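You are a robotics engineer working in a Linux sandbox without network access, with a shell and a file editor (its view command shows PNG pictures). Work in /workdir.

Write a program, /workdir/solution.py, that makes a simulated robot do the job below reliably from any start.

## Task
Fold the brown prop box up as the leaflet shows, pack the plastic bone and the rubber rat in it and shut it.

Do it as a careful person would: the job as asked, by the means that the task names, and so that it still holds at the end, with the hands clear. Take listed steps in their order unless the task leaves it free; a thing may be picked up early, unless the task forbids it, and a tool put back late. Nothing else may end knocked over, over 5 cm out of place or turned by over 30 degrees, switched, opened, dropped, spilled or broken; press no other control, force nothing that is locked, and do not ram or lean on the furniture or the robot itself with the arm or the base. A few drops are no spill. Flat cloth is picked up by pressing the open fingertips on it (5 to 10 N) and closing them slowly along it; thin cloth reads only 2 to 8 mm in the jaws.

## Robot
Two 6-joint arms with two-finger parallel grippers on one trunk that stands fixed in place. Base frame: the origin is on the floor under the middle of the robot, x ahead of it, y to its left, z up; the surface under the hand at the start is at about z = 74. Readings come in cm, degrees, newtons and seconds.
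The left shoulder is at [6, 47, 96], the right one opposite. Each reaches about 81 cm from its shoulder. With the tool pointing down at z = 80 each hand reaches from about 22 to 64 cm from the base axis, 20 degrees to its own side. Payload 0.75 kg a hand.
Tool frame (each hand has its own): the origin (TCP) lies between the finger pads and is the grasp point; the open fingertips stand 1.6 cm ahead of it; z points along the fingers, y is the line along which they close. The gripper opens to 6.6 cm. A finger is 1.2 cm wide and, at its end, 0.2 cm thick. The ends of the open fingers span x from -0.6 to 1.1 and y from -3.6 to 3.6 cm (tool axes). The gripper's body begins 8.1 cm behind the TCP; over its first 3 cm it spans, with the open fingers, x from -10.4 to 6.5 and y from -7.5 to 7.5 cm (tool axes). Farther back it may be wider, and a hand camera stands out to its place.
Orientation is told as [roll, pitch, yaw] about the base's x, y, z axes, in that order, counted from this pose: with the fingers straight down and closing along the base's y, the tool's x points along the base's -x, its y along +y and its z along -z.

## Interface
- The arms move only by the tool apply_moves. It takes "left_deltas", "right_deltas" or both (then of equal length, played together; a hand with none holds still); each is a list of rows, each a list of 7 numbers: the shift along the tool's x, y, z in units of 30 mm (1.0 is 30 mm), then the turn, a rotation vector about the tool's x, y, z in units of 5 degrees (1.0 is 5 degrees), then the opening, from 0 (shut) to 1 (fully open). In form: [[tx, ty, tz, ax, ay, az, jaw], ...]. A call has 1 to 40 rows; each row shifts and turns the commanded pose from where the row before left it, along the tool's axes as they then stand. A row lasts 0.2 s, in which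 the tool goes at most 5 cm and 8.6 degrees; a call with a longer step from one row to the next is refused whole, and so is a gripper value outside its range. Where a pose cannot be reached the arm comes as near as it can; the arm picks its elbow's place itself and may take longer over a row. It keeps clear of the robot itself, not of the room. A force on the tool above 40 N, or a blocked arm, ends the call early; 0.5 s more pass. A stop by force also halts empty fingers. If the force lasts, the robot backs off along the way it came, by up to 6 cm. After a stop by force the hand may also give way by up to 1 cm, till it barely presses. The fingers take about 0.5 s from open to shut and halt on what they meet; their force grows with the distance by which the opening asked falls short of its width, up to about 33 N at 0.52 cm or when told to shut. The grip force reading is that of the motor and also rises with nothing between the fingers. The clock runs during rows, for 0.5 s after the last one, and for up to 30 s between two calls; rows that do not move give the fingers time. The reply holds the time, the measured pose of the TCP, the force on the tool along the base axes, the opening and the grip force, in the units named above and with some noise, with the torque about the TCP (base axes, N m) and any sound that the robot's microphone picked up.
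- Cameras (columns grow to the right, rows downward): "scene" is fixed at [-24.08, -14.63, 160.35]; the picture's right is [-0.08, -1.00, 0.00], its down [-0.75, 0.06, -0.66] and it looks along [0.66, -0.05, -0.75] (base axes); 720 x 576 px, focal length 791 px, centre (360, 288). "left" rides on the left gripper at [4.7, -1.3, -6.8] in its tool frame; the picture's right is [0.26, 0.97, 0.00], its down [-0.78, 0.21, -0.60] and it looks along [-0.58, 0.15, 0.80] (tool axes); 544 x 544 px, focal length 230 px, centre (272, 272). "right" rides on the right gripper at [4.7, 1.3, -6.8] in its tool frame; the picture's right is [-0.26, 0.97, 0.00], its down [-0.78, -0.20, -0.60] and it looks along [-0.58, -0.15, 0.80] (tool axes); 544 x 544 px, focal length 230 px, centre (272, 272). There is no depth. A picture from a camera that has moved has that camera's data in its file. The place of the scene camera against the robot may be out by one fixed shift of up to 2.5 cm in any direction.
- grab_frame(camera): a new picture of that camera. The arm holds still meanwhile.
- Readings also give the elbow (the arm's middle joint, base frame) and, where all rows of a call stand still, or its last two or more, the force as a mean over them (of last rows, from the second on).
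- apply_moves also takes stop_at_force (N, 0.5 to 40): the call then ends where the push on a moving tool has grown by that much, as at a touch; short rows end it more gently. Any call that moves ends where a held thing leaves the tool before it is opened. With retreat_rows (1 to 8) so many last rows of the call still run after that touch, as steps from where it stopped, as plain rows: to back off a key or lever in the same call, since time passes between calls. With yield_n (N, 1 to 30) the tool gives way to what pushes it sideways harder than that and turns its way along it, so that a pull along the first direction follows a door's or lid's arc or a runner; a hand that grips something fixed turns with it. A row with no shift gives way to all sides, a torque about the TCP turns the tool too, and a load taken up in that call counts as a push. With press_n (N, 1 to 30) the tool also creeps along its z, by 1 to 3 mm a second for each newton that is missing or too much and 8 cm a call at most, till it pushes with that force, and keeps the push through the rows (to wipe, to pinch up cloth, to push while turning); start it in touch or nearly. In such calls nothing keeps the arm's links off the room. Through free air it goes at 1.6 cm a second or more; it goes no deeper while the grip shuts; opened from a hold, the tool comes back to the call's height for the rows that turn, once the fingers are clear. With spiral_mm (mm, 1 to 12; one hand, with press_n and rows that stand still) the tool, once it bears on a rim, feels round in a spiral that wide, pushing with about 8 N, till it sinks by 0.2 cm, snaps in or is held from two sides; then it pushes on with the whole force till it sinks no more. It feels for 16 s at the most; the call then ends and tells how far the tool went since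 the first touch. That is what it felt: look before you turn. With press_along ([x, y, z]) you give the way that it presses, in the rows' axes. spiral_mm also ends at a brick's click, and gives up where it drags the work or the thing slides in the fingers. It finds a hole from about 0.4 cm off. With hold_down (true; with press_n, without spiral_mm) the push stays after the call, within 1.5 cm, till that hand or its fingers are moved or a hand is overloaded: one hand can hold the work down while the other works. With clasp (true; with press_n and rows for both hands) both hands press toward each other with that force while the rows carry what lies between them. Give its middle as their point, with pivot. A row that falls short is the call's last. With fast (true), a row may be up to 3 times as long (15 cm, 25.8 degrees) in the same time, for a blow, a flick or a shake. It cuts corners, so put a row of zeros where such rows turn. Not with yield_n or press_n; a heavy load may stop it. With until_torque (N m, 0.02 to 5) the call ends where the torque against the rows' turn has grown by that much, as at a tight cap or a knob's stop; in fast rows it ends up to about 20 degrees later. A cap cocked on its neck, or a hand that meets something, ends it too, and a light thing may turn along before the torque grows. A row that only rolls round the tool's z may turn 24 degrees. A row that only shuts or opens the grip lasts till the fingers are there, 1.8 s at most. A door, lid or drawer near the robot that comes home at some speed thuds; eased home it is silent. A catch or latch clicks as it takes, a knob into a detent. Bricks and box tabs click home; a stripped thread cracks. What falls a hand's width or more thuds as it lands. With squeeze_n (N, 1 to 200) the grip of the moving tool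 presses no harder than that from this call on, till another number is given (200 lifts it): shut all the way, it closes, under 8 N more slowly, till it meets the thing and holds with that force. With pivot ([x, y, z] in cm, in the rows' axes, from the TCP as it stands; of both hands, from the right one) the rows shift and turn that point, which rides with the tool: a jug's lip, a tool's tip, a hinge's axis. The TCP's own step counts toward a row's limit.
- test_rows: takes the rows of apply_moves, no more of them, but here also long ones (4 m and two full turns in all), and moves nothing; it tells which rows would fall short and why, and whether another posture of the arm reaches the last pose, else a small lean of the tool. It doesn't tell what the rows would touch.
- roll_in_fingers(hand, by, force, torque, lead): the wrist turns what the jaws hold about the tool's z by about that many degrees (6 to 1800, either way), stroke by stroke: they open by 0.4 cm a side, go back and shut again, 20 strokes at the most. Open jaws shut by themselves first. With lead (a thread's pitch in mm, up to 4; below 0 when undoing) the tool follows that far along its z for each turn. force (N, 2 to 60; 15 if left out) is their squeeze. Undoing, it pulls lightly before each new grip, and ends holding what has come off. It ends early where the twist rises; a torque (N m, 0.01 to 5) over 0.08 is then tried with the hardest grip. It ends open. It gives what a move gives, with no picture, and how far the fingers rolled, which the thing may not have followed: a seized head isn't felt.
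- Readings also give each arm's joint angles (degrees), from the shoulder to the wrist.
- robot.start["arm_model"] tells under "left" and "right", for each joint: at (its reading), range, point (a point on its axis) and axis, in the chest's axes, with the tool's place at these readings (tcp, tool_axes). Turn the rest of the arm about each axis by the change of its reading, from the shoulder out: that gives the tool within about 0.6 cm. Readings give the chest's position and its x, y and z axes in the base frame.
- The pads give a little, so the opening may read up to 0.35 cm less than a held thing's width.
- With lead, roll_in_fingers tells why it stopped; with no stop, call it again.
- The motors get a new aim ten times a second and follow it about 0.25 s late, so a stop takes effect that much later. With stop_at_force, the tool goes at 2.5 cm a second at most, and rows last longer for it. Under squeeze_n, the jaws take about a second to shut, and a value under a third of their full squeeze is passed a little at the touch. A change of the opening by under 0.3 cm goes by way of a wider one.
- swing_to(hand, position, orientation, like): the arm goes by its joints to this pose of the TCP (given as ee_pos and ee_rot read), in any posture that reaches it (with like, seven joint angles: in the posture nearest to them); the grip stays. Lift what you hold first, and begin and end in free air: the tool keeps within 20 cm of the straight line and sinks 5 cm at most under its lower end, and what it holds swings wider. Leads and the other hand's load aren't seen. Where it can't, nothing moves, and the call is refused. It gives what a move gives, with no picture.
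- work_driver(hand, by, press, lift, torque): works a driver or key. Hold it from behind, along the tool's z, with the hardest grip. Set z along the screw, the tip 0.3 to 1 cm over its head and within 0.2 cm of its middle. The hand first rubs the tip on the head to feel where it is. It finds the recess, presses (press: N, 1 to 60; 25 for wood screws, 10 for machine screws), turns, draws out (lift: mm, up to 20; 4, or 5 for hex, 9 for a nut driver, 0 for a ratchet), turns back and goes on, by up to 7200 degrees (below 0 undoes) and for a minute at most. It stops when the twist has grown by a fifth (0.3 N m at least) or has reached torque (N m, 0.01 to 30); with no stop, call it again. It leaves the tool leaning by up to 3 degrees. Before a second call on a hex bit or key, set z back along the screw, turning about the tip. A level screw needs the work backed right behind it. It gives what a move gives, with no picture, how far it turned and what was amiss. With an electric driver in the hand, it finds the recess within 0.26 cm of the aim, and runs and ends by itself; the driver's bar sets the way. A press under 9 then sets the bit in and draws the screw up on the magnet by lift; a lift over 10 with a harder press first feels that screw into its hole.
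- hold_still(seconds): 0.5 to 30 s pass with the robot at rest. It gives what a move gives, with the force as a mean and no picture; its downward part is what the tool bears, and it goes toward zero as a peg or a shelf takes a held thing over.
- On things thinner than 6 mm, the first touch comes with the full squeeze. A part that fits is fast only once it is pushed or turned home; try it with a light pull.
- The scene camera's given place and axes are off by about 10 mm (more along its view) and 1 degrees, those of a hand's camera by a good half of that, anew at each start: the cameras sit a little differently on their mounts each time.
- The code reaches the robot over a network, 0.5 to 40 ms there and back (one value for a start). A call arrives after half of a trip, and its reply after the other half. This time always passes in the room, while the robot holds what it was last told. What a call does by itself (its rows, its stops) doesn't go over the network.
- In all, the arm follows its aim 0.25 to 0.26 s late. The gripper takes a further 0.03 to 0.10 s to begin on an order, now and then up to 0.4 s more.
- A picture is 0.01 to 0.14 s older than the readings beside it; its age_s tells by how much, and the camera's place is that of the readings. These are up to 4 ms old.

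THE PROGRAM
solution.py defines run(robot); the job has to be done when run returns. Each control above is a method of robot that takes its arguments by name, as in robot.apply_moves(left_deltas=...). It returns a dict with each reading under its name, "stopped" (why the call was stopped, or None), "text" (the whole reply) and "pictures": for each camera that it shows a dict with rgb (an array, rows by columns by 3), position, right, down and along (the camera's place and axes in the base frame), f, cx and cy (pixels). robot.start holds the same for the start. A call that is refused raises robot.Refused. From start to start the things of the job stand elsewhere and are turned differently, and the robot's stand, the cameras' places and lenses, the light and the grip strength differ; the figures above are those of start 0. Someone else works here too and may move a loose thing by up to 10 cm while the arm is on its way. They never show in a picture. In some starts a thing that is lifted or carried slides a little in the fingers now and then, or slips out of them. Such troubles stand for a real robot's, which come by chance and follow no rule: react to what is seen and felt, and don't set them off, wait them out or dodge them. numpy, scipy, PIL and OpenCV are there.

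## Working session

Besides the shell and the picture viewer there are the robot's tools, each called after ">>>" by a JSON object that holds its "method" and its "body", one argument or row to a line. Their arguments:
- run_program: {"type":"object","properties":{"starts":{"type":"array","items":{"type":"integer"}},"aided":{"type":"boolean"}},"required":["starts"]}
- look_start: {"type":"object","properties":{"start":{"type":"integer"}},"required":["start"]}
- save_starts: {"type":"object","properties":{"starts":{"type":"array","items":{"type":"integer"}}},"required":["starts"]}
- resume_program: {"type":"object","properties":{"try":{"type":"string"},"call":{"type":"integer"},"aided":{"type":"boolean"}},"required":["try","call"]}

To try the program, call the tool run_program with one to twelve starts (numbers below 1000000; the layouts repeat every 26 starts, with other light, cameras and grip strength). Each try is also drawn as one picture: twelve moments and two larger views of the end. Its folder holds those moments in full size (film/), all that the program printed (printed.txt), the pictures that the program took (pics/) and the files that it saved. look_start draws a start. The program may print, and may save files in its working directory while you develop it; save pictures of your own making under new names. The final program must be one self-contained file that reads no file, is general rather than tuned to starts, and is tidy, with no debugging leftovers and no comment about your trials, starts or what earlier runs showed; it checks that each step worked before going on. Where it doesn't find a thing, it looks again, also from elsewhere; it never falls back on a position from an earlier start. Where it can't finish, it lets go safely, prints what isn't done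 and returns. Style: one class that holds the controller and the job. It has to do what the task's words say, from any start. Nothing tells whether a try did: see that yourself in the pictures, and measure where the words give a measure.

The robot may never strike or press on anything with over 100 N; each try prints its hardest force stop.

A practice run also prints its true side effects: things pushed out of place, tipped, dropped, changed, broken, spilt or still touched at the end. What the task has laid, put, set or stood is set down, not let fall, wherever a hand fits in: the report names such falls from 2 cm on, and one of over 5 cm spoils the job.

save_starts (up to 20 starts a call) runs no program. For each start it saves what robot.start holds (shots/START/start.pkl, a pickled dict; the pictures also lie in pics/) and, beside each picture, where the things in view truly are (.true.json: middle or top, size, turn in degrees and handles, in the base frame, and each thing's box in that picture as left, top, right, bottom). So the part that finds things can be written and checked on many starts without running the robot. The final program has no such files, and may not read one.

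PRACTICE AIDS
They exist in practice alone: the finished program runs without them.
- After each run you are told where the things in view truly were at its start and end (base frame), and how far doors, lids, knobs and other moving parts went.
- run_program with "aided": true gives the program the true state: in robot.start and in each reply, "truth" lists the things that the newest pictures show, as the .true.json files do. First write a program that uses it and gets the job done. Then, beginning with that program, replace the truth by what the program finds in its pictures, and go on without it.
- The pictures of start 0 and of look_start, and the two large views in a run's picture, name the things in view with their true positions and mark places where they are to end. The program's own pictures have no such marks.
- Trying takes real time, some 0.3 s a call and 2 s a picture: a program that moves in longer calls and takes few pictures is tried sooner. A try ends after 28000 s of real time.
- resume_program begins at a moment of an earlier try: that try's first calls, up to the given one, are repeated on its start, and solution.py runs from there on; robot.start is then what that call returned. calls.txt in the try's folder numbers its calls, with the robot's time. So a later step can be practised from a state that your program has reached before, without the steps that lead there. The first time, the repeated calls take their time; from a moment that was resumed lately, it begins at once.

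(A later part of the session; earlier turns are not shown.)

>>> {"method": "run_program", "body": {
  "starts": [29,48,36,9,37,23,31,51],
  "aided": true
}}

```text
start 29: the program ran to its end; ended at 718 s after 352 calls; force stops 3, the hardest at 41 N; side effects: none; picture: runs/077_start29/film.png
truly, at the start (base frame, cm): brown prop box middle [39.6, -5.0, 74.1], turned -152.0 degrees; plastic bone middle [38.1, 21.3, 75.2], turned -166.0 degrees; brown prop box inside top [39.7, -5.1, 74.3], turned -152.0 degrees; rubber rat middle [64.3, 22.2, 75.3], turned 94.0 degrees; brown prop box inner wall middle [31.8, 9.8, 74.1], turned to 0.0 degrees (shut 90.0, open 0.0); brown prop box left front ear middle [43.7, 9.9, 74.1], turned to -0.0 degrees (shut 90.0, open 0.0); brown prop box wall top middle [33.1, 7.3, 74.1], turned to -0.0 degrees (shut 90.0, open 0.0); brown prop box front wall middle [34.4, 4.9, 74.1], turned to -0.0 degrees (shut 90.0, open 0.0); brown prop box right side middle [30.2, -9.9, 74.1], turned to 0.0 degrees (shut 90.0, open 0.0); brown prop box right front ear middle [25.0, 0.0, 74.1], turned to -0.0 degrees (shut 90.0, open 0.0); brown prop box right back ear middle [35.4, -19.7, 74.1], turned to 0.0 degrees (shut 90.0, open 0.0); brown prop box back wall middle [44.8, -14.8, 74.1], turned to -0.0 degrees (shut 90.0, open 0.0); brown prop box left side middle [49.0, 0.0, 74.1], turned to 0.0 degrees (shut 90.0, open 0.0); brown prop box right lid wing middle [41.4, -29.0, 74.1], turned to 0.0 degrees (shut 90.0, open 0.0); brown prop box left back ear middle [54.1, -9.8, 74.1], turned to 0.0 degrees (shut 90.0, open 0.0); brown prop box lid middle [49.7, -24.2, 74.1], turned to 0.0 degrees (shut 90.0, open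 0.0)
truly, at the end (base frame, cm): brown prop box middle [36.9, -7.7, 74.2], turned -164.0 degrees; plastic bone middle [38.1, 21.3, 75.2], turned -166.0 degrees; brown prop box inside top [37.0, -7.8, 74.3], turned -164.0 degrees; rubber rat middle [64.3, 22.2, 75.3], turned 94.0 degrees; brown prop box left lid wing middle [52.1, -26.2, 74.9], turned to 22.8 degrees (shut 90.0, open 0.0); brown prop box lid middle [43.0, -28.5, 74.1], turned to 0.0 degrees (shut 90.0, open 0.0); brown prop box left back ear middle [50.2, -15.4, 74.2], turned to 0.4 degrees (shut 90.0, open 0.0); brown prop box lid flap middle [45.8, -38.3, 74.2], turned to 0.4 degrees (shut 90.0, open 0.0); brown prop box back wall middle [40.0, -18.4, 74.1], turned to -0.0 degrees (shut 90.0, open 0.0); brown prop box right lid wing middle [33.8, -31.5, 74.2], turned to 0.8 degrees (shut 90.0, open 0.0); leaflet middle [74.5, -13.6, 87.3], turned -88.0 degrees; brown prop box left side middle [47.1, -4.7, 74.2], turned to 0.6 degrees (shut 90.0, open 0.0); brown prop box right back ear middle [29.8, -21.3, 74.2], turned to 0.4 degrees (shut 90.0, open 0.0); brown prop box right side middle [26.7, -10.6, 74.2], turned to 0.5 degrees (shut 90.0, open 0.0); brown prop box inner wall middle [32.3, 8.3, 74.2], turned to -0.0 degrees (shut 90.0, open 0.0); brown prop box left front ear middle [44.0, 6.1, 74.2], turned to 0.3 degrees (shut 90.0, open 0.0)
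truly, parts that move: brown prop box inner wall turns from 90 (shut) to 0 (open) degrees: 0 at the start, 0 to 0 on the way, -0 at the end; brown prop box left front ear turns from 90 (shut) to 0 (open) degrees: -0 at the start, -0 to 0.7 on the way, 0.3 at the end; brown prop box wall top turns from 90 (shut) to 0 (open) degrees: -0 at the start, -0.1 to -0 on the way, -0 at the end; brown prop box front wall turns from 90 (shut) to 0 (open) degrees: -0 at the start, -0 to 0.5 on the way, 0.1 at the end; brown prop box right side turns from 90 (shut) to 0 (open) degrees: 0 at the start, 0 to 14.6 on the way, 0.5 at the end; brown prop box right front ear turns from 90 (shut) to 0 (open) degrees: -0 at the start, -0 to 0.5 on the way, 0.2 at the end; brown prop box right back ear turns from 90 (shut) to 0 (open) degrees: 0 at the start, 0 to 0.4 on the way, 0.4 at the end; brown prop box back wall turns from 90 (shut) to 0 (open) degrees: -0 at the start, -0.2 to 0.2 on the way, -0 at the end

start 48: the program ran to its end; ended at 649 s after 307 calls; force stops 2, the hardest at 40 N; side effects: none; picture: runs/077_start48/film.png
truly, at the start (base frame, cm): brown prop box middle [36.4, -10.3, 74.1], turned 166.0 degrees; plastic bone middle [29.1, 18.3, 75.2], turned -31.0 degrees; brown prop box inside top [36.4, -10.5, 74.3], turned 166.0 degrees; rubber rat middle [47.4, 17.1, 75.3], turned 17.0 degrees; brown prop box inner wall middle [40.6, 5.8, 74.1], turned to 0.0 degrees (shut 90.0, open 0.0); brown prop box right side middle [26.1, -7.6, 74.1], turned to 0.0 degrees (shut 90.0, open 0.0); brown prop box wall top middle [39.9, 3.2, 74.1], turned to -0.0 degrees (shut 90.0, open 0.0); brown prop box right back ear middle [23.4, -18.4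, 74.1], turned to 0.0 degrees (shut 90.0, open 0.0); brown prop box right front ear middle [29.0, 3.2, 74.1], turned to -0.0 degrees (shut 90.0, open 0.0); brown prop box front wall middle [39.2, 0.5, 74.1], turned to -0.0 degrees (shut 90.0, open 0.0); brown prop box back wall middle [33.6, -21.1, 74.1], turned to -0.0 degrees (shut 90.0, open 0.0); brown prop box left side middle [46.7, -13.0, 74.1], turned to 0.0 degrees (shut 90.0, open 0.0); brown prop box left front ear middle [49.5, -2.1, 74.1], turned to -0.0 degrees (shut 90.0, open 0.0); brown prop box right lid wing middle [21.6, -29.3, 74.1], turned to 0.0 degrees (shut 90.0, open 0.0); brown prop box left back ear middle [43.9, -23.7, 74.1], turned to 0.0 degrees (shut 90.0, open 0.0); brown prop box lid middle [31.0, -31.3, 74.1], turned to 0.0 degrees (shut 90.0, open 0.0)
truly, at the end (base frame, cm): brown prop box middle [37.7, -9.2, 74.2], turned 166.0 degrees; plastic bone middle [29.1, 18.3, 75.2], turned -31.0 degrees; brown prop box inside top [37.6, -9.4, 74.3], turned 166.0 degrees; rubber rat middle [47.4, 17.1, 75.3], turned 17.0 degrees; brown prop box left lid wing middle [41.8, -32.9, 74.2], turned to 0.4 degrees (shut 90.0, open 0.0); brown prop box lid middle [32.6, -30.3, 74.1], turned to 0.0 degrees (shut 90.0, open 0.0); brown prop box left back ear middle [45.4, -22.5, 74.2], turned to 0.5 degrees (shut 90.0, open 0.0); brown prop box lid flap middle [30.2, -40.2, 74.2], turned to 0.5 degrees (shut 90.0, open 0.0); brown prop box back wall middle [35.1, -20.0, 74.2], turned to -0.0 degrees (shut 90.0, open 0.0); brown prop box right lid wing middle [23.2, -28.4, 74.2], turned to 0.7 degrees (shut 90.0, open 0.0); brown prop box left side middle [48.0, -11.7, 74.2], turned to 0.4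 degrees (shut 90.0, open 0.0); brown prop box right back ear middle [24.8, -17.5, 74.2], turned to 0.3 degrees (shut 90.0, open 0.0); brown prop box right side middle [27.3, -6.7, 74.2], turned to 0.4 degrees (shut 90.0, open 0.0); leaflet middle [73.1, -15.0, 87.3], turned -79.0 degrees; brown prop box left front ear middle [50.6, -0.8, 74.2], turned to 0.3 degrees (shut 90.0, open 0.0); brown prop box right front ear middle [30.0, 4.2, 74.2], turned to 0.2 degrees (shut 90.0, open 0.0)
truly, parts that move: brown prop box inner wall turns from 90 (shut) to 0 (open) degrees: 0 at the start, 0 to 0 on the way, -0 at the end; brown prop box right side turns from 90 (shut) to 0 (open) degrees: 0 at the start, 0 to 13.9 on the way, 0.4 at the end; brown prop box wall top turns from 90 (shut) to 0 (open) degrees: -0 at the start, -0.1 to -0 on the way, -0 at the end; brown prop box right back ear turns from 90 (shut) to 0 (open) degrees: 0 at the start, 0 to 0.4 on the way, 0.3 at the end; brown prop box right front ear turns from 90 (shut) to 0 (open) degrees: -0 at the start, -0 to 0.5 on the way, 0.2 at the end; brown prop box front wall turns from 90 (shut) to 0 (open) degrees: -0 at the start, -0 to 0.4 on the way, 0 at the end; brown prop box back wall turns from 90 (shut) to 0 (open) degrees: -0 at the start, -0.1 to 0.2 on the way, -0 at the end; brown prop box left side turns from 90 (shut) to 0 (open) degrees: 0 at the start, 0 to 12.6 on the way, 0.4 at the end

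start 36: the program ran to its end; ended at 560 s after 281 calls; force stops 2, the hardest at 44 N; side effects: none; picture: runs/077_start36/film.png
truly, at the start (base frame, cm): brown prop box middle [49.2, -22.3, 74.1], turned 155.0 degrees; plastic bone middle [37.7, 6.2, 75.2], turned 26.0 degrees; brown prop box inside top [49.1, -22.4, 74.3], turned 155.0 degrees; rubber rat middle [52.8, 6.9, 75.3], turned -127.0 degrees; brown prop box back wall middle [44.5, -32.4, 74.1], turned to -0.0 degrees (shut 90.0, open 0.0); brown prop box right back ear middle [34.9, -27.8, 74.1], turned to 0.0 degrees (shut 90.0, open 0.0); brown prop box right side middle [39.6, -17.8, 74.1], turned to 0.0 degrees (shut 90.0, open 0.0); brown prop box left back ear middle [54.1, -36.8, 74.1], turned to 0.0 degrees (shut 90.0, open 0.0); brown prop box left side middle [58.8, -26.8, 74.1], turned to 0.0 degrees (shut 90.0, open 0.0); brown prop box lid middle [40.0, -42.0, 74.1], turned to 0.0 degrees (shut 90.0, open 0.0); brown prop box front wall middle [53.9, -12.2, 74.1], turned to -0.0 degrees (shut 90.0, open 0.0); brown prop box right lid wing middle [31.1, -38.2, 74.1], turned to 0.0 degrees (shut 90.0, open 0.0); brown prop box right front ear middle [44.4, -7.6, 74.1], turned to -0.0 degrees (shut 90.0, open 0.0); brown prop box wall top middle [55.1, -9.7, 74.1], turned to -0.0 degrees (shut 90.0, open 0.0); brown prop box left lid wing middle [48.5, -46.3, 74.1], turned to 0.0 degrees (shut 90.0, open 0.0); brown prop box left front ear middle [63.6, -16.6, 74.1], turned to -0.0 degrees (shut 90.0, open 0.0)
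truly, at the end (base frame, cm): brown prop box middle [42.2, -16.8, 74.2], turned 150.0 degrees; plastic bone middle [37.7, 6.2, 75.2], turned 26.0 degrees; brown prop box inside top [42.1, -16.9, 74.3], turned 150.0 degrees; rubber rat middle [52.8, 6.9, 75.3], turned -127.0 degrees; brown prop box left lid wing middle [39.4, -40.5, 75.2], turned to 34.1 degrees (shut 90.0, open 0.0); brown prop box lid middle [31.5, -35.7, 74.1], turned to 0.0 degrees (shut 90.0, open 0.0); brown prop box left back ear middle [46.0, -31.6, 74.2], turned to 0.5 degrees (shut 90.0, open 0.0); brown prop box lid flap middle [26.5, -44.5, 74.2], turned to 0.3 degrees (shut 90.0, open 0.0); brown prop box back wall middle [36.7, -26.4, 74.2], turned to -0.1 degrees (shut 90.0, open 0.0); brown prop box right lid wing middle [23.0, -31.2, 74.2], turned to 0.4 degrees (shut 90.0, open 0.0); brown prop box left side middle [51.4, -22.0, 74.2], turned to 0.3 degrees (shut 90.0, open 0.0); brown prop box right back ear middle [27.5, -21.2, 74.2], turned to 0.2 degrees (shut 90.0, open 0.0); brown prop box right side middle [33.0, -11.5, 74.2], turned to 0.4 degrees (shut 90.0, open 0.0); brown prop box left front ear middle [57.0, -12.2, 74.2], turned to 0.4 degrees (shut 90.0, open 0.0); brown prop box front wall middle [47.7, -7.1, 74.2], turned to 0.1 degrees (shut 90.0, open 0.0); brown prop box wall top middle [49.1, -4.7, 74.2], turned to -0.0 degrees (shut 90.0, open 0.0)
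truly, parts that move: brown prop box back wall turns from 90 (shut) to 0 (open) degrees: -0 at the start, -0.9 to 0.1 on the way, -0.1 at the end; brown prop box right back ear turns from 90 (shut) to 0 (open) degrees: 0 at the start, 0 to 0.5 on the way, 0.2 at the end; brown prop box right side turns from 90 (shut) to 0 (open) degrees: 0 at the start, 0 to 13.9 on the way, 0.4 at the end; brown prop box left back ear turns from 90 (shut) to 0 (open) degrees: 0 at the start, 0 to 1 on the way, 0.5 at the end; brown prop box left side turns from 90 (shut) to 0 (open) degrees: 0 at the start, 0 to 13.9 on the way, 0.3 at the end; brown prop box lid turns from 90 (shut) to 0 (open) degrees: 0 at the start, -0.1 to 0.7 on the way, 0 at the end; brown prop box front wall turns from 90 (shut) to 0 (open) degrees: -0 at the start, -0 to 0.4 on the way, 0.1 at the end; brown prop box right lid wing turns from 90 (shut) to 0 (open) degrees: 0 at the start, 0 to 0.5 on the way, 0.4 at the end

start 9: the program ran to its end; ended at 677 s after 353 calls; force stops 14, the hardest at 41 N; side effects: none; picture: runs/077_start9/film.png
truly, at the start (base frame, cm): brown prop box middle [44.4, -9.3, 74.1], turned -150.0 degrees; plastic bone middle [42.6, 21.9, 75.2], turned -133.0 degrees; brown prop box inside top [44.5, -9.5, 74.3], turned -150.0 degrees; rubber rat middle [55.4, 20.6, 75.3], turned -78.0 degrees; brown prop box inner wall middle [36.2, 5.2, 74.1], turned to 0.0 degrees (shut 90.0, open 0.0); brown prop box wall top middle [37.5, 2.8, 74.1], turned to -0.0 degrees (shut 90.0, open 0.0); brown prop box left front ear middle [48.1, 5.7, 74.1], turned to -0.0 degrees (shut 90.0, open 0.0); brown prop box front wall middle [38.9, 0.3, 74.1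], turned to -0.0 degrees (shut 90.0, open 0.0); brown prop box right front ear middle [29.6, -4.8, 74.1], turned to -0.0 degrees (shut 90.0, open 0.0); brown prop box right side middle [35.2, -14.6, 74.1], turned to 0.0 degrees (shut 90.0, open 0.0); brown prop box left side middle [53.7, -4.1, 74.1], turned to 0.0 degrees (shut 90.0, open 0.0); brown prop box right back ear middle [40.7, -24.2, 74.1], turned to 0.0 degrees (shut 90.0, open 0.0); brown prop box back wall middle [49.9, -19.0, 74.1], turned to -0.0 degrees (shut 90.0, open 0.0)
truly, at the end (base frame, cm): brown prop box middle [32.5, -29.8, 74.2], turned -140.0 degrees; plastic bone middle [42.6, 21.9, 75.2], turned -133.0 degrees; brown prop box inside top [32.7, -29.9, 74.3], turned -140.0 degrees; rubber rat middle [55.4, 20.6, 75.3], turned -78.0 degrees; brown prop box left lid wing middle [54.0, -40.6, 74.6], turned to 15.0 degrees (shut 90.0, open 0.0); brown prop box left back ear middle [47.8, -31.5, 74.2], turned to 0.4 degrees (shut 90.0, open 0.0); brown prop box lid middle [46.5, -46.4, 74.1], turned to 0.0 degrees (shut 90.0, open 0.0); brown prop box back wall middle [39.7, -38.3, 74.2], turned to -0.0 degrees (shut 90.0, open 0.0); brown prop box lid flap middle [53.0, -54.2, 74.2], turned to 0.6 degrees (shut 90.0, open 0.0); brown prop box left side middle [40.7, -23.0, 74.2], turned to 0.5 degrees (shut 90.0, open 0.0); brown prop box right lid wing middle [39.3, -52.9, 74.2], turned to 0.7 degrees (shut 90.0, open 0.0); brown prop box right back ear middle [31.5, -45.1, 74.2], turned to 0.2 degrees (shut 90.0, open 0.0); spider head middle [57.9, -68.5, 77.9], turned -90.0 degrees; brown prop box right side middle [24.4, -36.6, 74.2], turned to 0.4 degrees (shut 90.0, open 0.0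); brown prop box left front ear middle [33.5, -14.3, 74.2], turned to 0.3 degrees (shut 90.0, open 0.0); long spider leg middle [75.7, -65.7, 80.1], turned 0.0 degrees
truly, parts that move: brown prop box inner wall turns from 90 (shut) to 0 (open) degrees: 0 at the start, -0.1 to 0 on the way, -0 at the end; brown prop box wall top turns from 90 (shut) to 0 (open) degrees: -0 at the start, -0.1 to -0 on the way, -0 at the end; brown prop box left front ear turns from 90 (shut) to 0 (open) degrees: -0 at the start, -0 to 0.4 on the way, 0.3 at the end; brown prop box front wall turns from 90 (shut) to 0 (open) degrees: -0 at the start, -0 to 0.5 on the way, 0.1 at the end; brown prop box right front ear turns from 90 (shut) to 0 (open) degrees: -0 at the start, -0 to 0.3 on the way, 0.1 at the end; brown prop box right side turns from 90 (shut) to 0 (open) degrees: 0 at the start, 0 to 14.3 on the way, 0.4 at the end; brown prop box left side turns from 90 (shut) to 0 (open) degrees: 0 at the start, 0 to 12.8 on the way, 0.5 at the end; brown prop box right back ear turns from 90 (shut) to 0 (open) degrees: 0 at the start, 0 to 0.4 on the way, 0.2 at the end

start 37: the program ran to its end; ended at 649 s after 321 calls; force stops 5, the hardest at 41 N; side effects: none; picture: runs/077_start37/film.png
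truly, at the start (base frame, cm): brown prop box middle [36.3, -2.7, 74.1], turned 178.0 degrees; plastic bone middle [42.9, 26.3, 75.2], turned 34.0 degrees; brown prop box inside top [36.3, -2.8, 74.3], turned 178.0 degrees; rubber rat middle [66.2, 15.7, 75.3], turned 39.0 degrees; brown prop box back wall middle [35.8, -13.8, 74.1], turned to -0.0 degrees (shut 90.0, open 0.0); brown prop box right side middle [25.7, -2.2, 74.1], turned to 0.0 degrees (shut 90.0, open 0.0); brown prop box left side middle [46.9, -3.1, 74.1], turned to 0.0 degrees (shut 90.0, open 0.0); brown prop box right back ear middle [25.3, -13.3, 74.1], turned to 0.0 degrees (shut 90.0, open 0.0); brown prop box inner wall middle [37.0, 14.0, 74.1], turned to 0.0 degrees (shut 90.0, open 0.0); brown prop box left back ear middle [46.4, -14.2, 74.1], turned to 0.0 degrees (shut 90.0, open 0.0); brown prop box front wall middle [36.8, 8.4, 74.1], turned to -0.0 degrees (shut 90.0, open 0.0); brown prop box wall top middle [36.9, 11.2, 74.1], turned to -0.0 degrees (shut 90.0, open 0.0); brown prop box right front ear middle [26.2, 9.0, 74.1], turned to -0.0 degrees (shut 90.0, open 0.0); brown prop box lid middle [35.4, -24.4, 74.1], turned to 0.0 degrees (shut 90.0, open 0.0); brown prop box left front ear middle [47.4, 8.1, 74.1], turned to -0.0 degrees (shut 90.0, open 0.0); brown prop box right lid wing middle [25.8, -24.3, 74.1], turned to 0.0 degrees (shut 90.0, open 0.0)
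truly, at the end (base frame, cm): brown prop box middle [34.6, -11.1, 74.2], turned -178.0 degrees; plastic bone middle [42.9, 26.3, 75.2], turned 34.0 degrees; brown prop box inside top [34.6, -11.3, 74.3], turned -178.0 degrees; rubber rat middle [66.2, 15.7, 75.3], turned 39.0 degrees; brown prop box left lid wing middle [45.0, -32.8, 74.2], turned to 0.4 degrees (shut 90.0, open 0.0); brown prop box lid middle [35.4, -32.8, 74.1], turned to 0.1 degrees (shut 90.0, open 0.0); brown prop box left back ear middle [45.6, -21.8, 74.2], turned to 0.3 degrees (shut 90.0, open 0.0); brown prop box lid flap middle [35.7, -43.0, 74.2], turned to 0.6 degrees (shut 90.0, open 0.0); brown prop box back wall middle [35.0, -22.2, 74.2], turned to -0.1 degrees (shut 90.0, open 0.0); brown prop box right lid wing middle [25.8, -33.5, 74.2], turned to 0.6 degrees (shut 90.0, open 0.0); brown prop box left side middle [45.3, -10.7, 74.2], turned to 0.4 degrees (shut 90.0, open 0.0); brown prop box right back ear middle [24.4, -22.5, 74.2], turned to 0.3 degrees (shut 90.0, open 0.0); leaflet middle [71.1, -14.7, 87.3], turned -89.0 degrees; brown prop box right side middle [24.0, -11.5, 74.2], turned to 0.5 degrees (shut 90.0, open 0.0); brown prop box left front ear middle [44.9, 0.5, 74.2], turned to 0.3 degrees (shut 90.0, open 0.0); brown prop box front wall middle [34.3, 0.0, 74.2], turned to 0.0 degrees (shut 90.0, open 0.0)
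truly, parts that move: brown prop box back wall turns from 90 (shut) to 0 (open) degrees: -0 at the start, -0.1 to 0.2 on the way, -0.1 at the end; brown prop box right side turns from 90 (shut) to 0 (open) degrees: 0 at the start, 0 to 13.6 on the way, 0.5 at the end; brown prop box left side turns from 90 (shut) to 0 (open) degrees: 0 at the start, 0 to 13.8 on the way, 0.4 at the end; brown prop box right back ear turns from 90 (shut) to 0 (open) degrees: 0 at the start, 0 to 0.4 on the way, 0.3 at the end; brown prop box inner wall turns from 90 (shut) to 0 (open) degrees: 0 at the start, 0 to 0 on the way, -0 at the end; brown prop box left back ear turns from 90 (shut) to 0 (open) degrees: 0 at the start, 0 to 0.8 on the way, 0.3 at the end; brown prop box front wall turns from 90 (shut) to 0 (open) degrees: -0 at the start, -0 to 0.6 on the way, 0 at the end; brown prop box wall top turns from 90 (shut) to 0 (open) degrees: -0 at the start, -0.1 to -0 on the way, -0 at the end

start 23: the program ran to its end; ended at 663 s after 339 calls; force stops 4, the hardest at 40 N; side effects: none; picture: runs/077_start23/film.png
truly, at the start (base frame, cm): brown prop box middle [48.2, -10.2, 74.1], turned 178.0 degrees; plastic bone middle [47.1, 19.0, 75.2], turned -141.0 degrees; brown prop box inside top [48.2, -10.4, 74.3], turned 178.0 degrees; rubber rat middle [69.1, 20.7, 75.3], turned 20.0 degrees; brown prop box right side middle [37.6, -9.8, 74.1], turned to 0.0 degrees (shut 90.0, open 0.0); brown prop box right back ear middle [37.1, -20.8, 74.1], turned to 0.0 degrees (shut 90.0, open 0.0); brown prop box right front ear middle [38.1, 1.5, 74.1], turned to -0.0 degrees (shut 90.0, open 0.0); brown prop box back wall middle [47.7, -21.3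, 74.1], turned to -0.0 degrees (shut 90.0, open 0.0); brown prop box right lid wing middle [37.6, -31.8, 74.1], turned to 0.0 degrees (shut 90.0, open 0.0); brown prop box front wall middle [48.6, 0.9, 74.1], turned to -0.0 degrees (shut 90.0, open 0.0); brown prop box lid middle [47.2, -31.9, 74.1], turned to 0.0 degrees (shut 90.0, open 0.0); brown prop box wall top middle [48.8, 3.7, 74.1], turned to -0.0 degrees (shut 90.0, open 0.0); brown prop box inner wall middle [48.9, 6.4, 74.1], turned to 0.0 degrees (shut 90.0, open 0.0); brown prop box left side middle [58.8, -10.7, 74.1], turned to 0.0 degrees (shut 90.0, open 0.0); brown prop box left back ear middle [58.3, -21.7, 74.1], turned to 0.0 degrees (shut 90.0, open 0.0); brown prop box left front ear middle [59.2, 0.5, 74.1], turned to -0.0 degrees (shut 90.0, open 0.0)
truly, at the end (base frame, cm): brown prop box middle [37.0, -9.9, 74.2], turned -176.0 degrees; plastic bone middle [47.1, 19.0, 75.2], turned -141.0 degrees; brown prop box inside top [37.0, -10.1, 74.3], turned -176.0 degrees; rubber rat middle [69.1, 20.7, 75.3], turned 20.0 degrees; brown prop box left lid wing middle [45.7, -31.5, 76.0], turned to 99.2 degrees (shut 90.0, open 0.0); brown prop box lid middle [38.3, -31.6, 74.1], turned to 0.0 degrees (shut 90.0, open 0.0); brown prop box left back ear middle [48.2, -20.3, 74.2], turned to 0.6 degrees (shut 90.0, open 0.0); brown prop box lid flap middle [38.9, -41.7, 74.2], turned to 0.6 degrees (shut 90.0, open 0.0); brown prop box back wall middle [37.7, -21.0, 74.2], turned to -0.0 degrees (shut 90.0, open 0.0); brown prop box right lid wing middle [28.7, -32.5, 74.2], turned to 0.9 degrees (shut 90.0, open 0.0); brown prop box left side middle [47.6, -9.3, 74.2], turned to 0.4 degrees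 (shut 90.0, open 0.0); brown prop box right back ear middle [27.1, -21.6, 74.2], turned to 0.4 degrees (shut 90.0, open 0.0); leaflet middle [77.2, -16.0, 87.3], turned -85.0 degrees; brown prop box right side middle [26.4, -10.6, 74.2], turned to 0.3 degrees (shut 90.0, open 0.0); brown prop box left front ear middle [46.9, 1.9, 74.2], turned to 0.2 degrees (shut 90.0, open 0.0); brown prop box inner wall middle [36.0, 6.7, 74.2], turned to -0.0 degrees (shut 90.0, open 0.0)
truly, parts that move: brown prop box right side turns from 90 (shut) to 0 (open) degrees: 0 at the start, 0 to 14.4 on the way, 0.3 at the end; brown prop box right back ear turns from 90 (shut) to 0 (open) degrees: 0 at the start, 0 to 0.5 on the way, 0.4 at the end; brown prop box right front ear turns from 90 (shut) to 0 (open) degrees: -0 at the start, -0 to 0.3 on the way, 0.1 at the end; brown prop box back wall turns from 90 (shut) to 0 (open) degrees: -0 at the start, -0.2 to 0.1 on the way, -0 at the end; brown prop box right lid wing turns from 90 (shut) to 0 (open) degrees: 0 at the start, 0 to 1 on the way, 0.9 at the end; brown prop box front wall turns from 90 (shut) to 0 (open) degrees: -0 at the start, -0 to 0.4 on the way, 0.1 at the end; brown prop box lid turns from 90 (shut) to 0 (open) degrees: 0 at the start, -0.1 to 0.2 on the way, 0 at the end; brown prop box wall top turns from 90 (shut) to 0 (open) degrees: -0 at the start, -0.1 to -0 on the way, -0 at the end

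start 31: the program ran to its end; ended at 703 s after 339 calls; force stops 0; side effects: none; picture: runs/077_start31/film.png
truly, at the start (base frame, cm): brown prop box middle [38.4, -9.1, 74.1], turned 166.0 degrees; plastic bone middle [41.1, 16.5, 75.2], turned 2.0 degrees; brown prop box inside top [38.3, -9.2, 74.3], turned 166.0 degrees; rubber rat middle [59.1, 7.3, 75.3], turned 78.0 degrees; brown prop box inner wall middle [42.4, 7.1, 74.1], turned to 0.0 degrees (shut 90.0, open 0.0); brown prop box wall top middle [41.7, 4.5, 74.1], turned to -0.0 degrees (shut 90.0, open 0.0); brown prop box right front ear middle [30.8, 4.4, 74.1], turned to -0.0 degrees (shut 90.0, open 0.0); brown prop box front wall middle [41.0, 1.7, 74.1], turned to -0.0 degrees (shut 90.0, open 0.0); brown prop box left front ear middle [51.3, -0.7, 74.1], turned to -0.0 degrees (shut 90.0, open 0.0); brown prop box back wall middle [35.7, -19.9, 74.1], turned to -0.0 degrees (shut 90.0, open 0.0); brown prop box right back ear middle [25.4, -17.3, 74.1], turned to 0.0 degrees (shut 90.0, open 0.0); brown prop box right side middle [28.0, -6.5, 74.1], turned to 0.0 degrees (shut 90.0, open 0.0); brown prop box lid middle [33.1, -30.1, 74.1], turned to 0.0 degrees (shut 90.0, open 0.0); brown prop box right lid wing middle [23.7, -28.1, 74.1], turned to 0.0 degrees (shut 90.0, open 0.0); brown prop box left back ear middle [46.0, -22.3, 74.1], turned to 0.0 degrees (shut 90.0, open 0.0); brown prop box left side middle [48.7, -11.6, 74.1], turned to 0.0 degrees (shut 90.0, open 0.0)
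truly, at the end (base frame, cm): brown prop box middle [33.6, -9.3, 74.2], turned 171.0 degrees; plastic bone middle [41.1, 16.5, 75.2], turned 2.0 degrees; brown prop box inside top [33.6, -9.4, 74.3], turned 171.0 degrees; rubber rat middle [31.4, 20.7, 75.3], turned -119.0 degrees; brown prop box left lid wing middle [37.4, -32.2, 76.0], turned to 97.9 degrees (shut 90.0, open 0.0); brown prop box lid middle [30.1, -30.7, 74.1], turned to 0.0 degrees (shut 90.0, open 0.0); brown prop box left back ear middle [42.3, -21.9, 74.2], turned to 0.4 degrees (shut 90.0, open 0.0); brown prop box lid flap middle [28.5, -40.7, 74.2], turned to 0.7 degrees (shut 90.0, open 0.0); brown prop box back wall middle [31.8, -20.3, 74.2], turned to -0.0 degrees (shut 90.0, open 0.0); brown prop box right lid wing middle [20.6, -29.5, 74.2], turned to 0.6 degrees (shut 90.0, open 0.0); brown prop box left side middle [44.1, -11.0, 74.2], turned to 0.5 degrees (shut 90.0, open 0.0); brown prop box right back ear middle [21.4, -18.5, 74.2], turned to 0.1 degrees (shut 90.0, open 0.0); brown prop box right side middle [23.1, -7.6, 74.2], turned to 0.3 degrees (shut 90.0, open 0.0); brown prop box left front ear middle [45.9, 0.1, 74.2], turned to 0.2 degrees (shut 90.0, open 0.0); brown prop box right front ear middle [25.0, 3.5, 74.2], turned to 0.1 degrees (shut 90.0, open 0.0); brown prop box inner wall middle [36.3, 7.2, 74.2], turned to 0.0 degrees (shut 90.0, open 0.0)
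truly, parts that move: brown prop box inner wall turns from 90 (shut) to 0 (open) degrees: 0 at the start, 0 to 0 on the way, 0 at the end; brown prop box wall top turns from 90 (shut) to 0 (open) degrees: -0 at the start, -0.1 to -0 on the way, -0 at the end; brown prop box right front ear turns from 90 (shut) to 0 (open) degrees: -0 at the start, -0 to 0.3 on the way, 0.1 at the end; brown prop box front wall turns from 90 (shut) to 0 (open) degrees: -0 at the start, -0 to 0.5 on the way, 0 at the end; brown prop box left front ear turns from 90 (shut) to 0 (open) degrees: -0 at the start, -0 to 0.5 on the way, 0.2 at the end; brown prop box back wall turns from 90 (shut) to 0 (open) degrees: -0 at the start, -0.2 to 0.1 on the way, -0 at the end; brown prop box right back ear turns from 90 (shut) to 0 (open) degrees: 0 at the start, 0 to 0.4 on the way, 0.1 at the end; brown prop box right side turns from 90 (shut) to 0 (open) degrees: 0 at the start, 0 to 13.8 on the way, 0.3 at the end

start 51: the program ran to its end; ended at 680 s after 349 calls; force stops 12, the hardest at 46 N; side effects: none; picture: runs/077_start51/film.png
truly, at the start (base frame, cm): brown prop box middle [44.2, -6.5, 74.1], turned 179.0 degrees; plastic bone middle [34.6, 13.5, 75.2], turned -138.0 degrees; brown prop box inside top [44.2, -6.6, 74.3], turned 179.0 degrees; rubber rat middle [63.7, 10.3, 75.3], turned -69.0 degrees; brown prop box inner wall middle [44.6, 10.2, 74.1], turned to 0.0 degrees (shut 90.0, open 0.0); brown prop box wall top middle [44.6, 7.4, 74.1], turned to -0.0 degrees (shut 90.0, open 0.0); brown prop box right front ear middle [33.9, 5.0, 74.1], turned to -0.0 degrees (shut 90.0, open 0.0); brown prop box front wall middle [44.5, 4.7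, 74.1], turned to -0.0 degrees (shut 90.0, open 0.0); brown prop box right back ear middle [33.4, -17.3, 74.1], turned to 0.0 degrees (shut 90.0, open 0.0); brown prop box right side middle [33.6, -6.2, 74.1], turned to 0.0 degrees (shut 90.0, open 0.0); brown prop box back wall middle [44.0, -17.6, 74.1], turned to -0.0 degrees (shut 90.0, open 0.0); brown prop box right lid wing middle [34.1, -28.3, 74.1], turned to 0.0 degrees (shut 90.0, open 0.0); brown prop box left front ear middle [55.1, 4.5, 74.1], turned to -0.0 degrees (shut 90.0, open 0.0); brown prop box lid middle [43.7, -28.2, 74.1], turned to 0.0 degrees (shut 90.0, open 0.0); brown prop box left back ear middle [54.6, -17.8, 74.1], turned to 0.0 degrees (shut 90.0, open 0.0); brown prop box left side middle [54.8, -6.7, 74.1], turned to 0.0 degrees (shut 90.0, open 0.0)
truly, at the end (base frame, cm): brown prop box middle [37.7, -10.4, 74.2], turned -177.0 degrees; plastic bone middle [34.6, 13.6, 75.2], turned -138.0 degrees; brown prop box inside top [37.7, -10.6, 74.3], turned -177.0 degrees; rubber rat middle [63.7, 10.3, 75.3], turned -69.0 degrees; brown prop box left lid wing middle [48.1, -31.9, 75.3], turned to 38.6 degrees (shut 90.0, open 0.0); brown prop box left back ear middle [48.9, -20.9, 74.2], turned to 0.5 degrees (shut 90.0, open 0.0); brown prop box lid middle [38.9, -32.1, 74.1], turned to 0.0 degrees (shut 90.0, open 0.0); brown prop box lid flap middle [39.4, -42.2, 74.2], turned to 0.7 degrees (shut 90.0, open 0.0); brown prop box back wall middle [38.3, -21.5, 74.2], turned to -0.0 degrees (shut 90.0, open 0.0); leaflet middle [79.0, -25.4, 87.3], turned -100.0 degrees; brown prop box left side middle [48.3, -9.8, 74.2], turned to 0.4 degrees (shut 90.0, open 0.0); brown prop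 box right lid wing middle [29.3, -32.9, 74.2], turned to 0.7 degrees (shut 90.0, open 0.0); brown prop box right back ear middle [27.7, -22.0, 74.2], turned to 0.2 degrees (shut 90.0, open 0.0); brown prop box right side middle [27.1, -10.9, 74.2], turned to 0.5 degrees (shut 90.0, open 0.0); brown prop box left front ear middle [47.7, 1.4, 74.2], turned to 0.2 degrees (shut 90.0, open 0.0); brown prop box inner wall middle [36.8, 6.3, 74.2], turned to 0.0 degrees (shut 90.0, open 0.0)
truly, parts that move: brown prop box inner wall turns from 90 (shut) to 0 (open) degrees: 0 at the start, 0 to 0 on the way, 0 at the end; brown prop box wall top turns from 90 (shut) to 0 (open) degrees: -0 at the start, -0.1 to -0 on the way, -0.1 at the end; brown prop box right front ear turns from 90 (shut) to 0 (open) degrees: -0 at the start, -0 to 0.5 on the way, 0.1 at the end; brown prop box front wall turns from 90 (shut) to 0 (open) degrees: -0 at the start, -0 to 0.7 on the way, 0.1 at the end; brown prop box right back ear turns from 90 (shut) to 0 (open) degrees: 0 at the start, 0 to 0.5 on the way, 0.2 at the end; brown prop box right side turns from 90 (shut) to 0 (open) degrees: 0 at the start, 0 to 13.9 on the way, 0.5 at the end; brown prop box back wall turns from 90 (shut) to 0 (open) degrees: -0 at the start, -0.2 to 0.1 on the way, -0 at the end; brown prop box right lid wing turns from 90 (shut) to 0 (open) degrees: 0 at the start, 0 to 0.7 on the way, 0.7 at the end
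```

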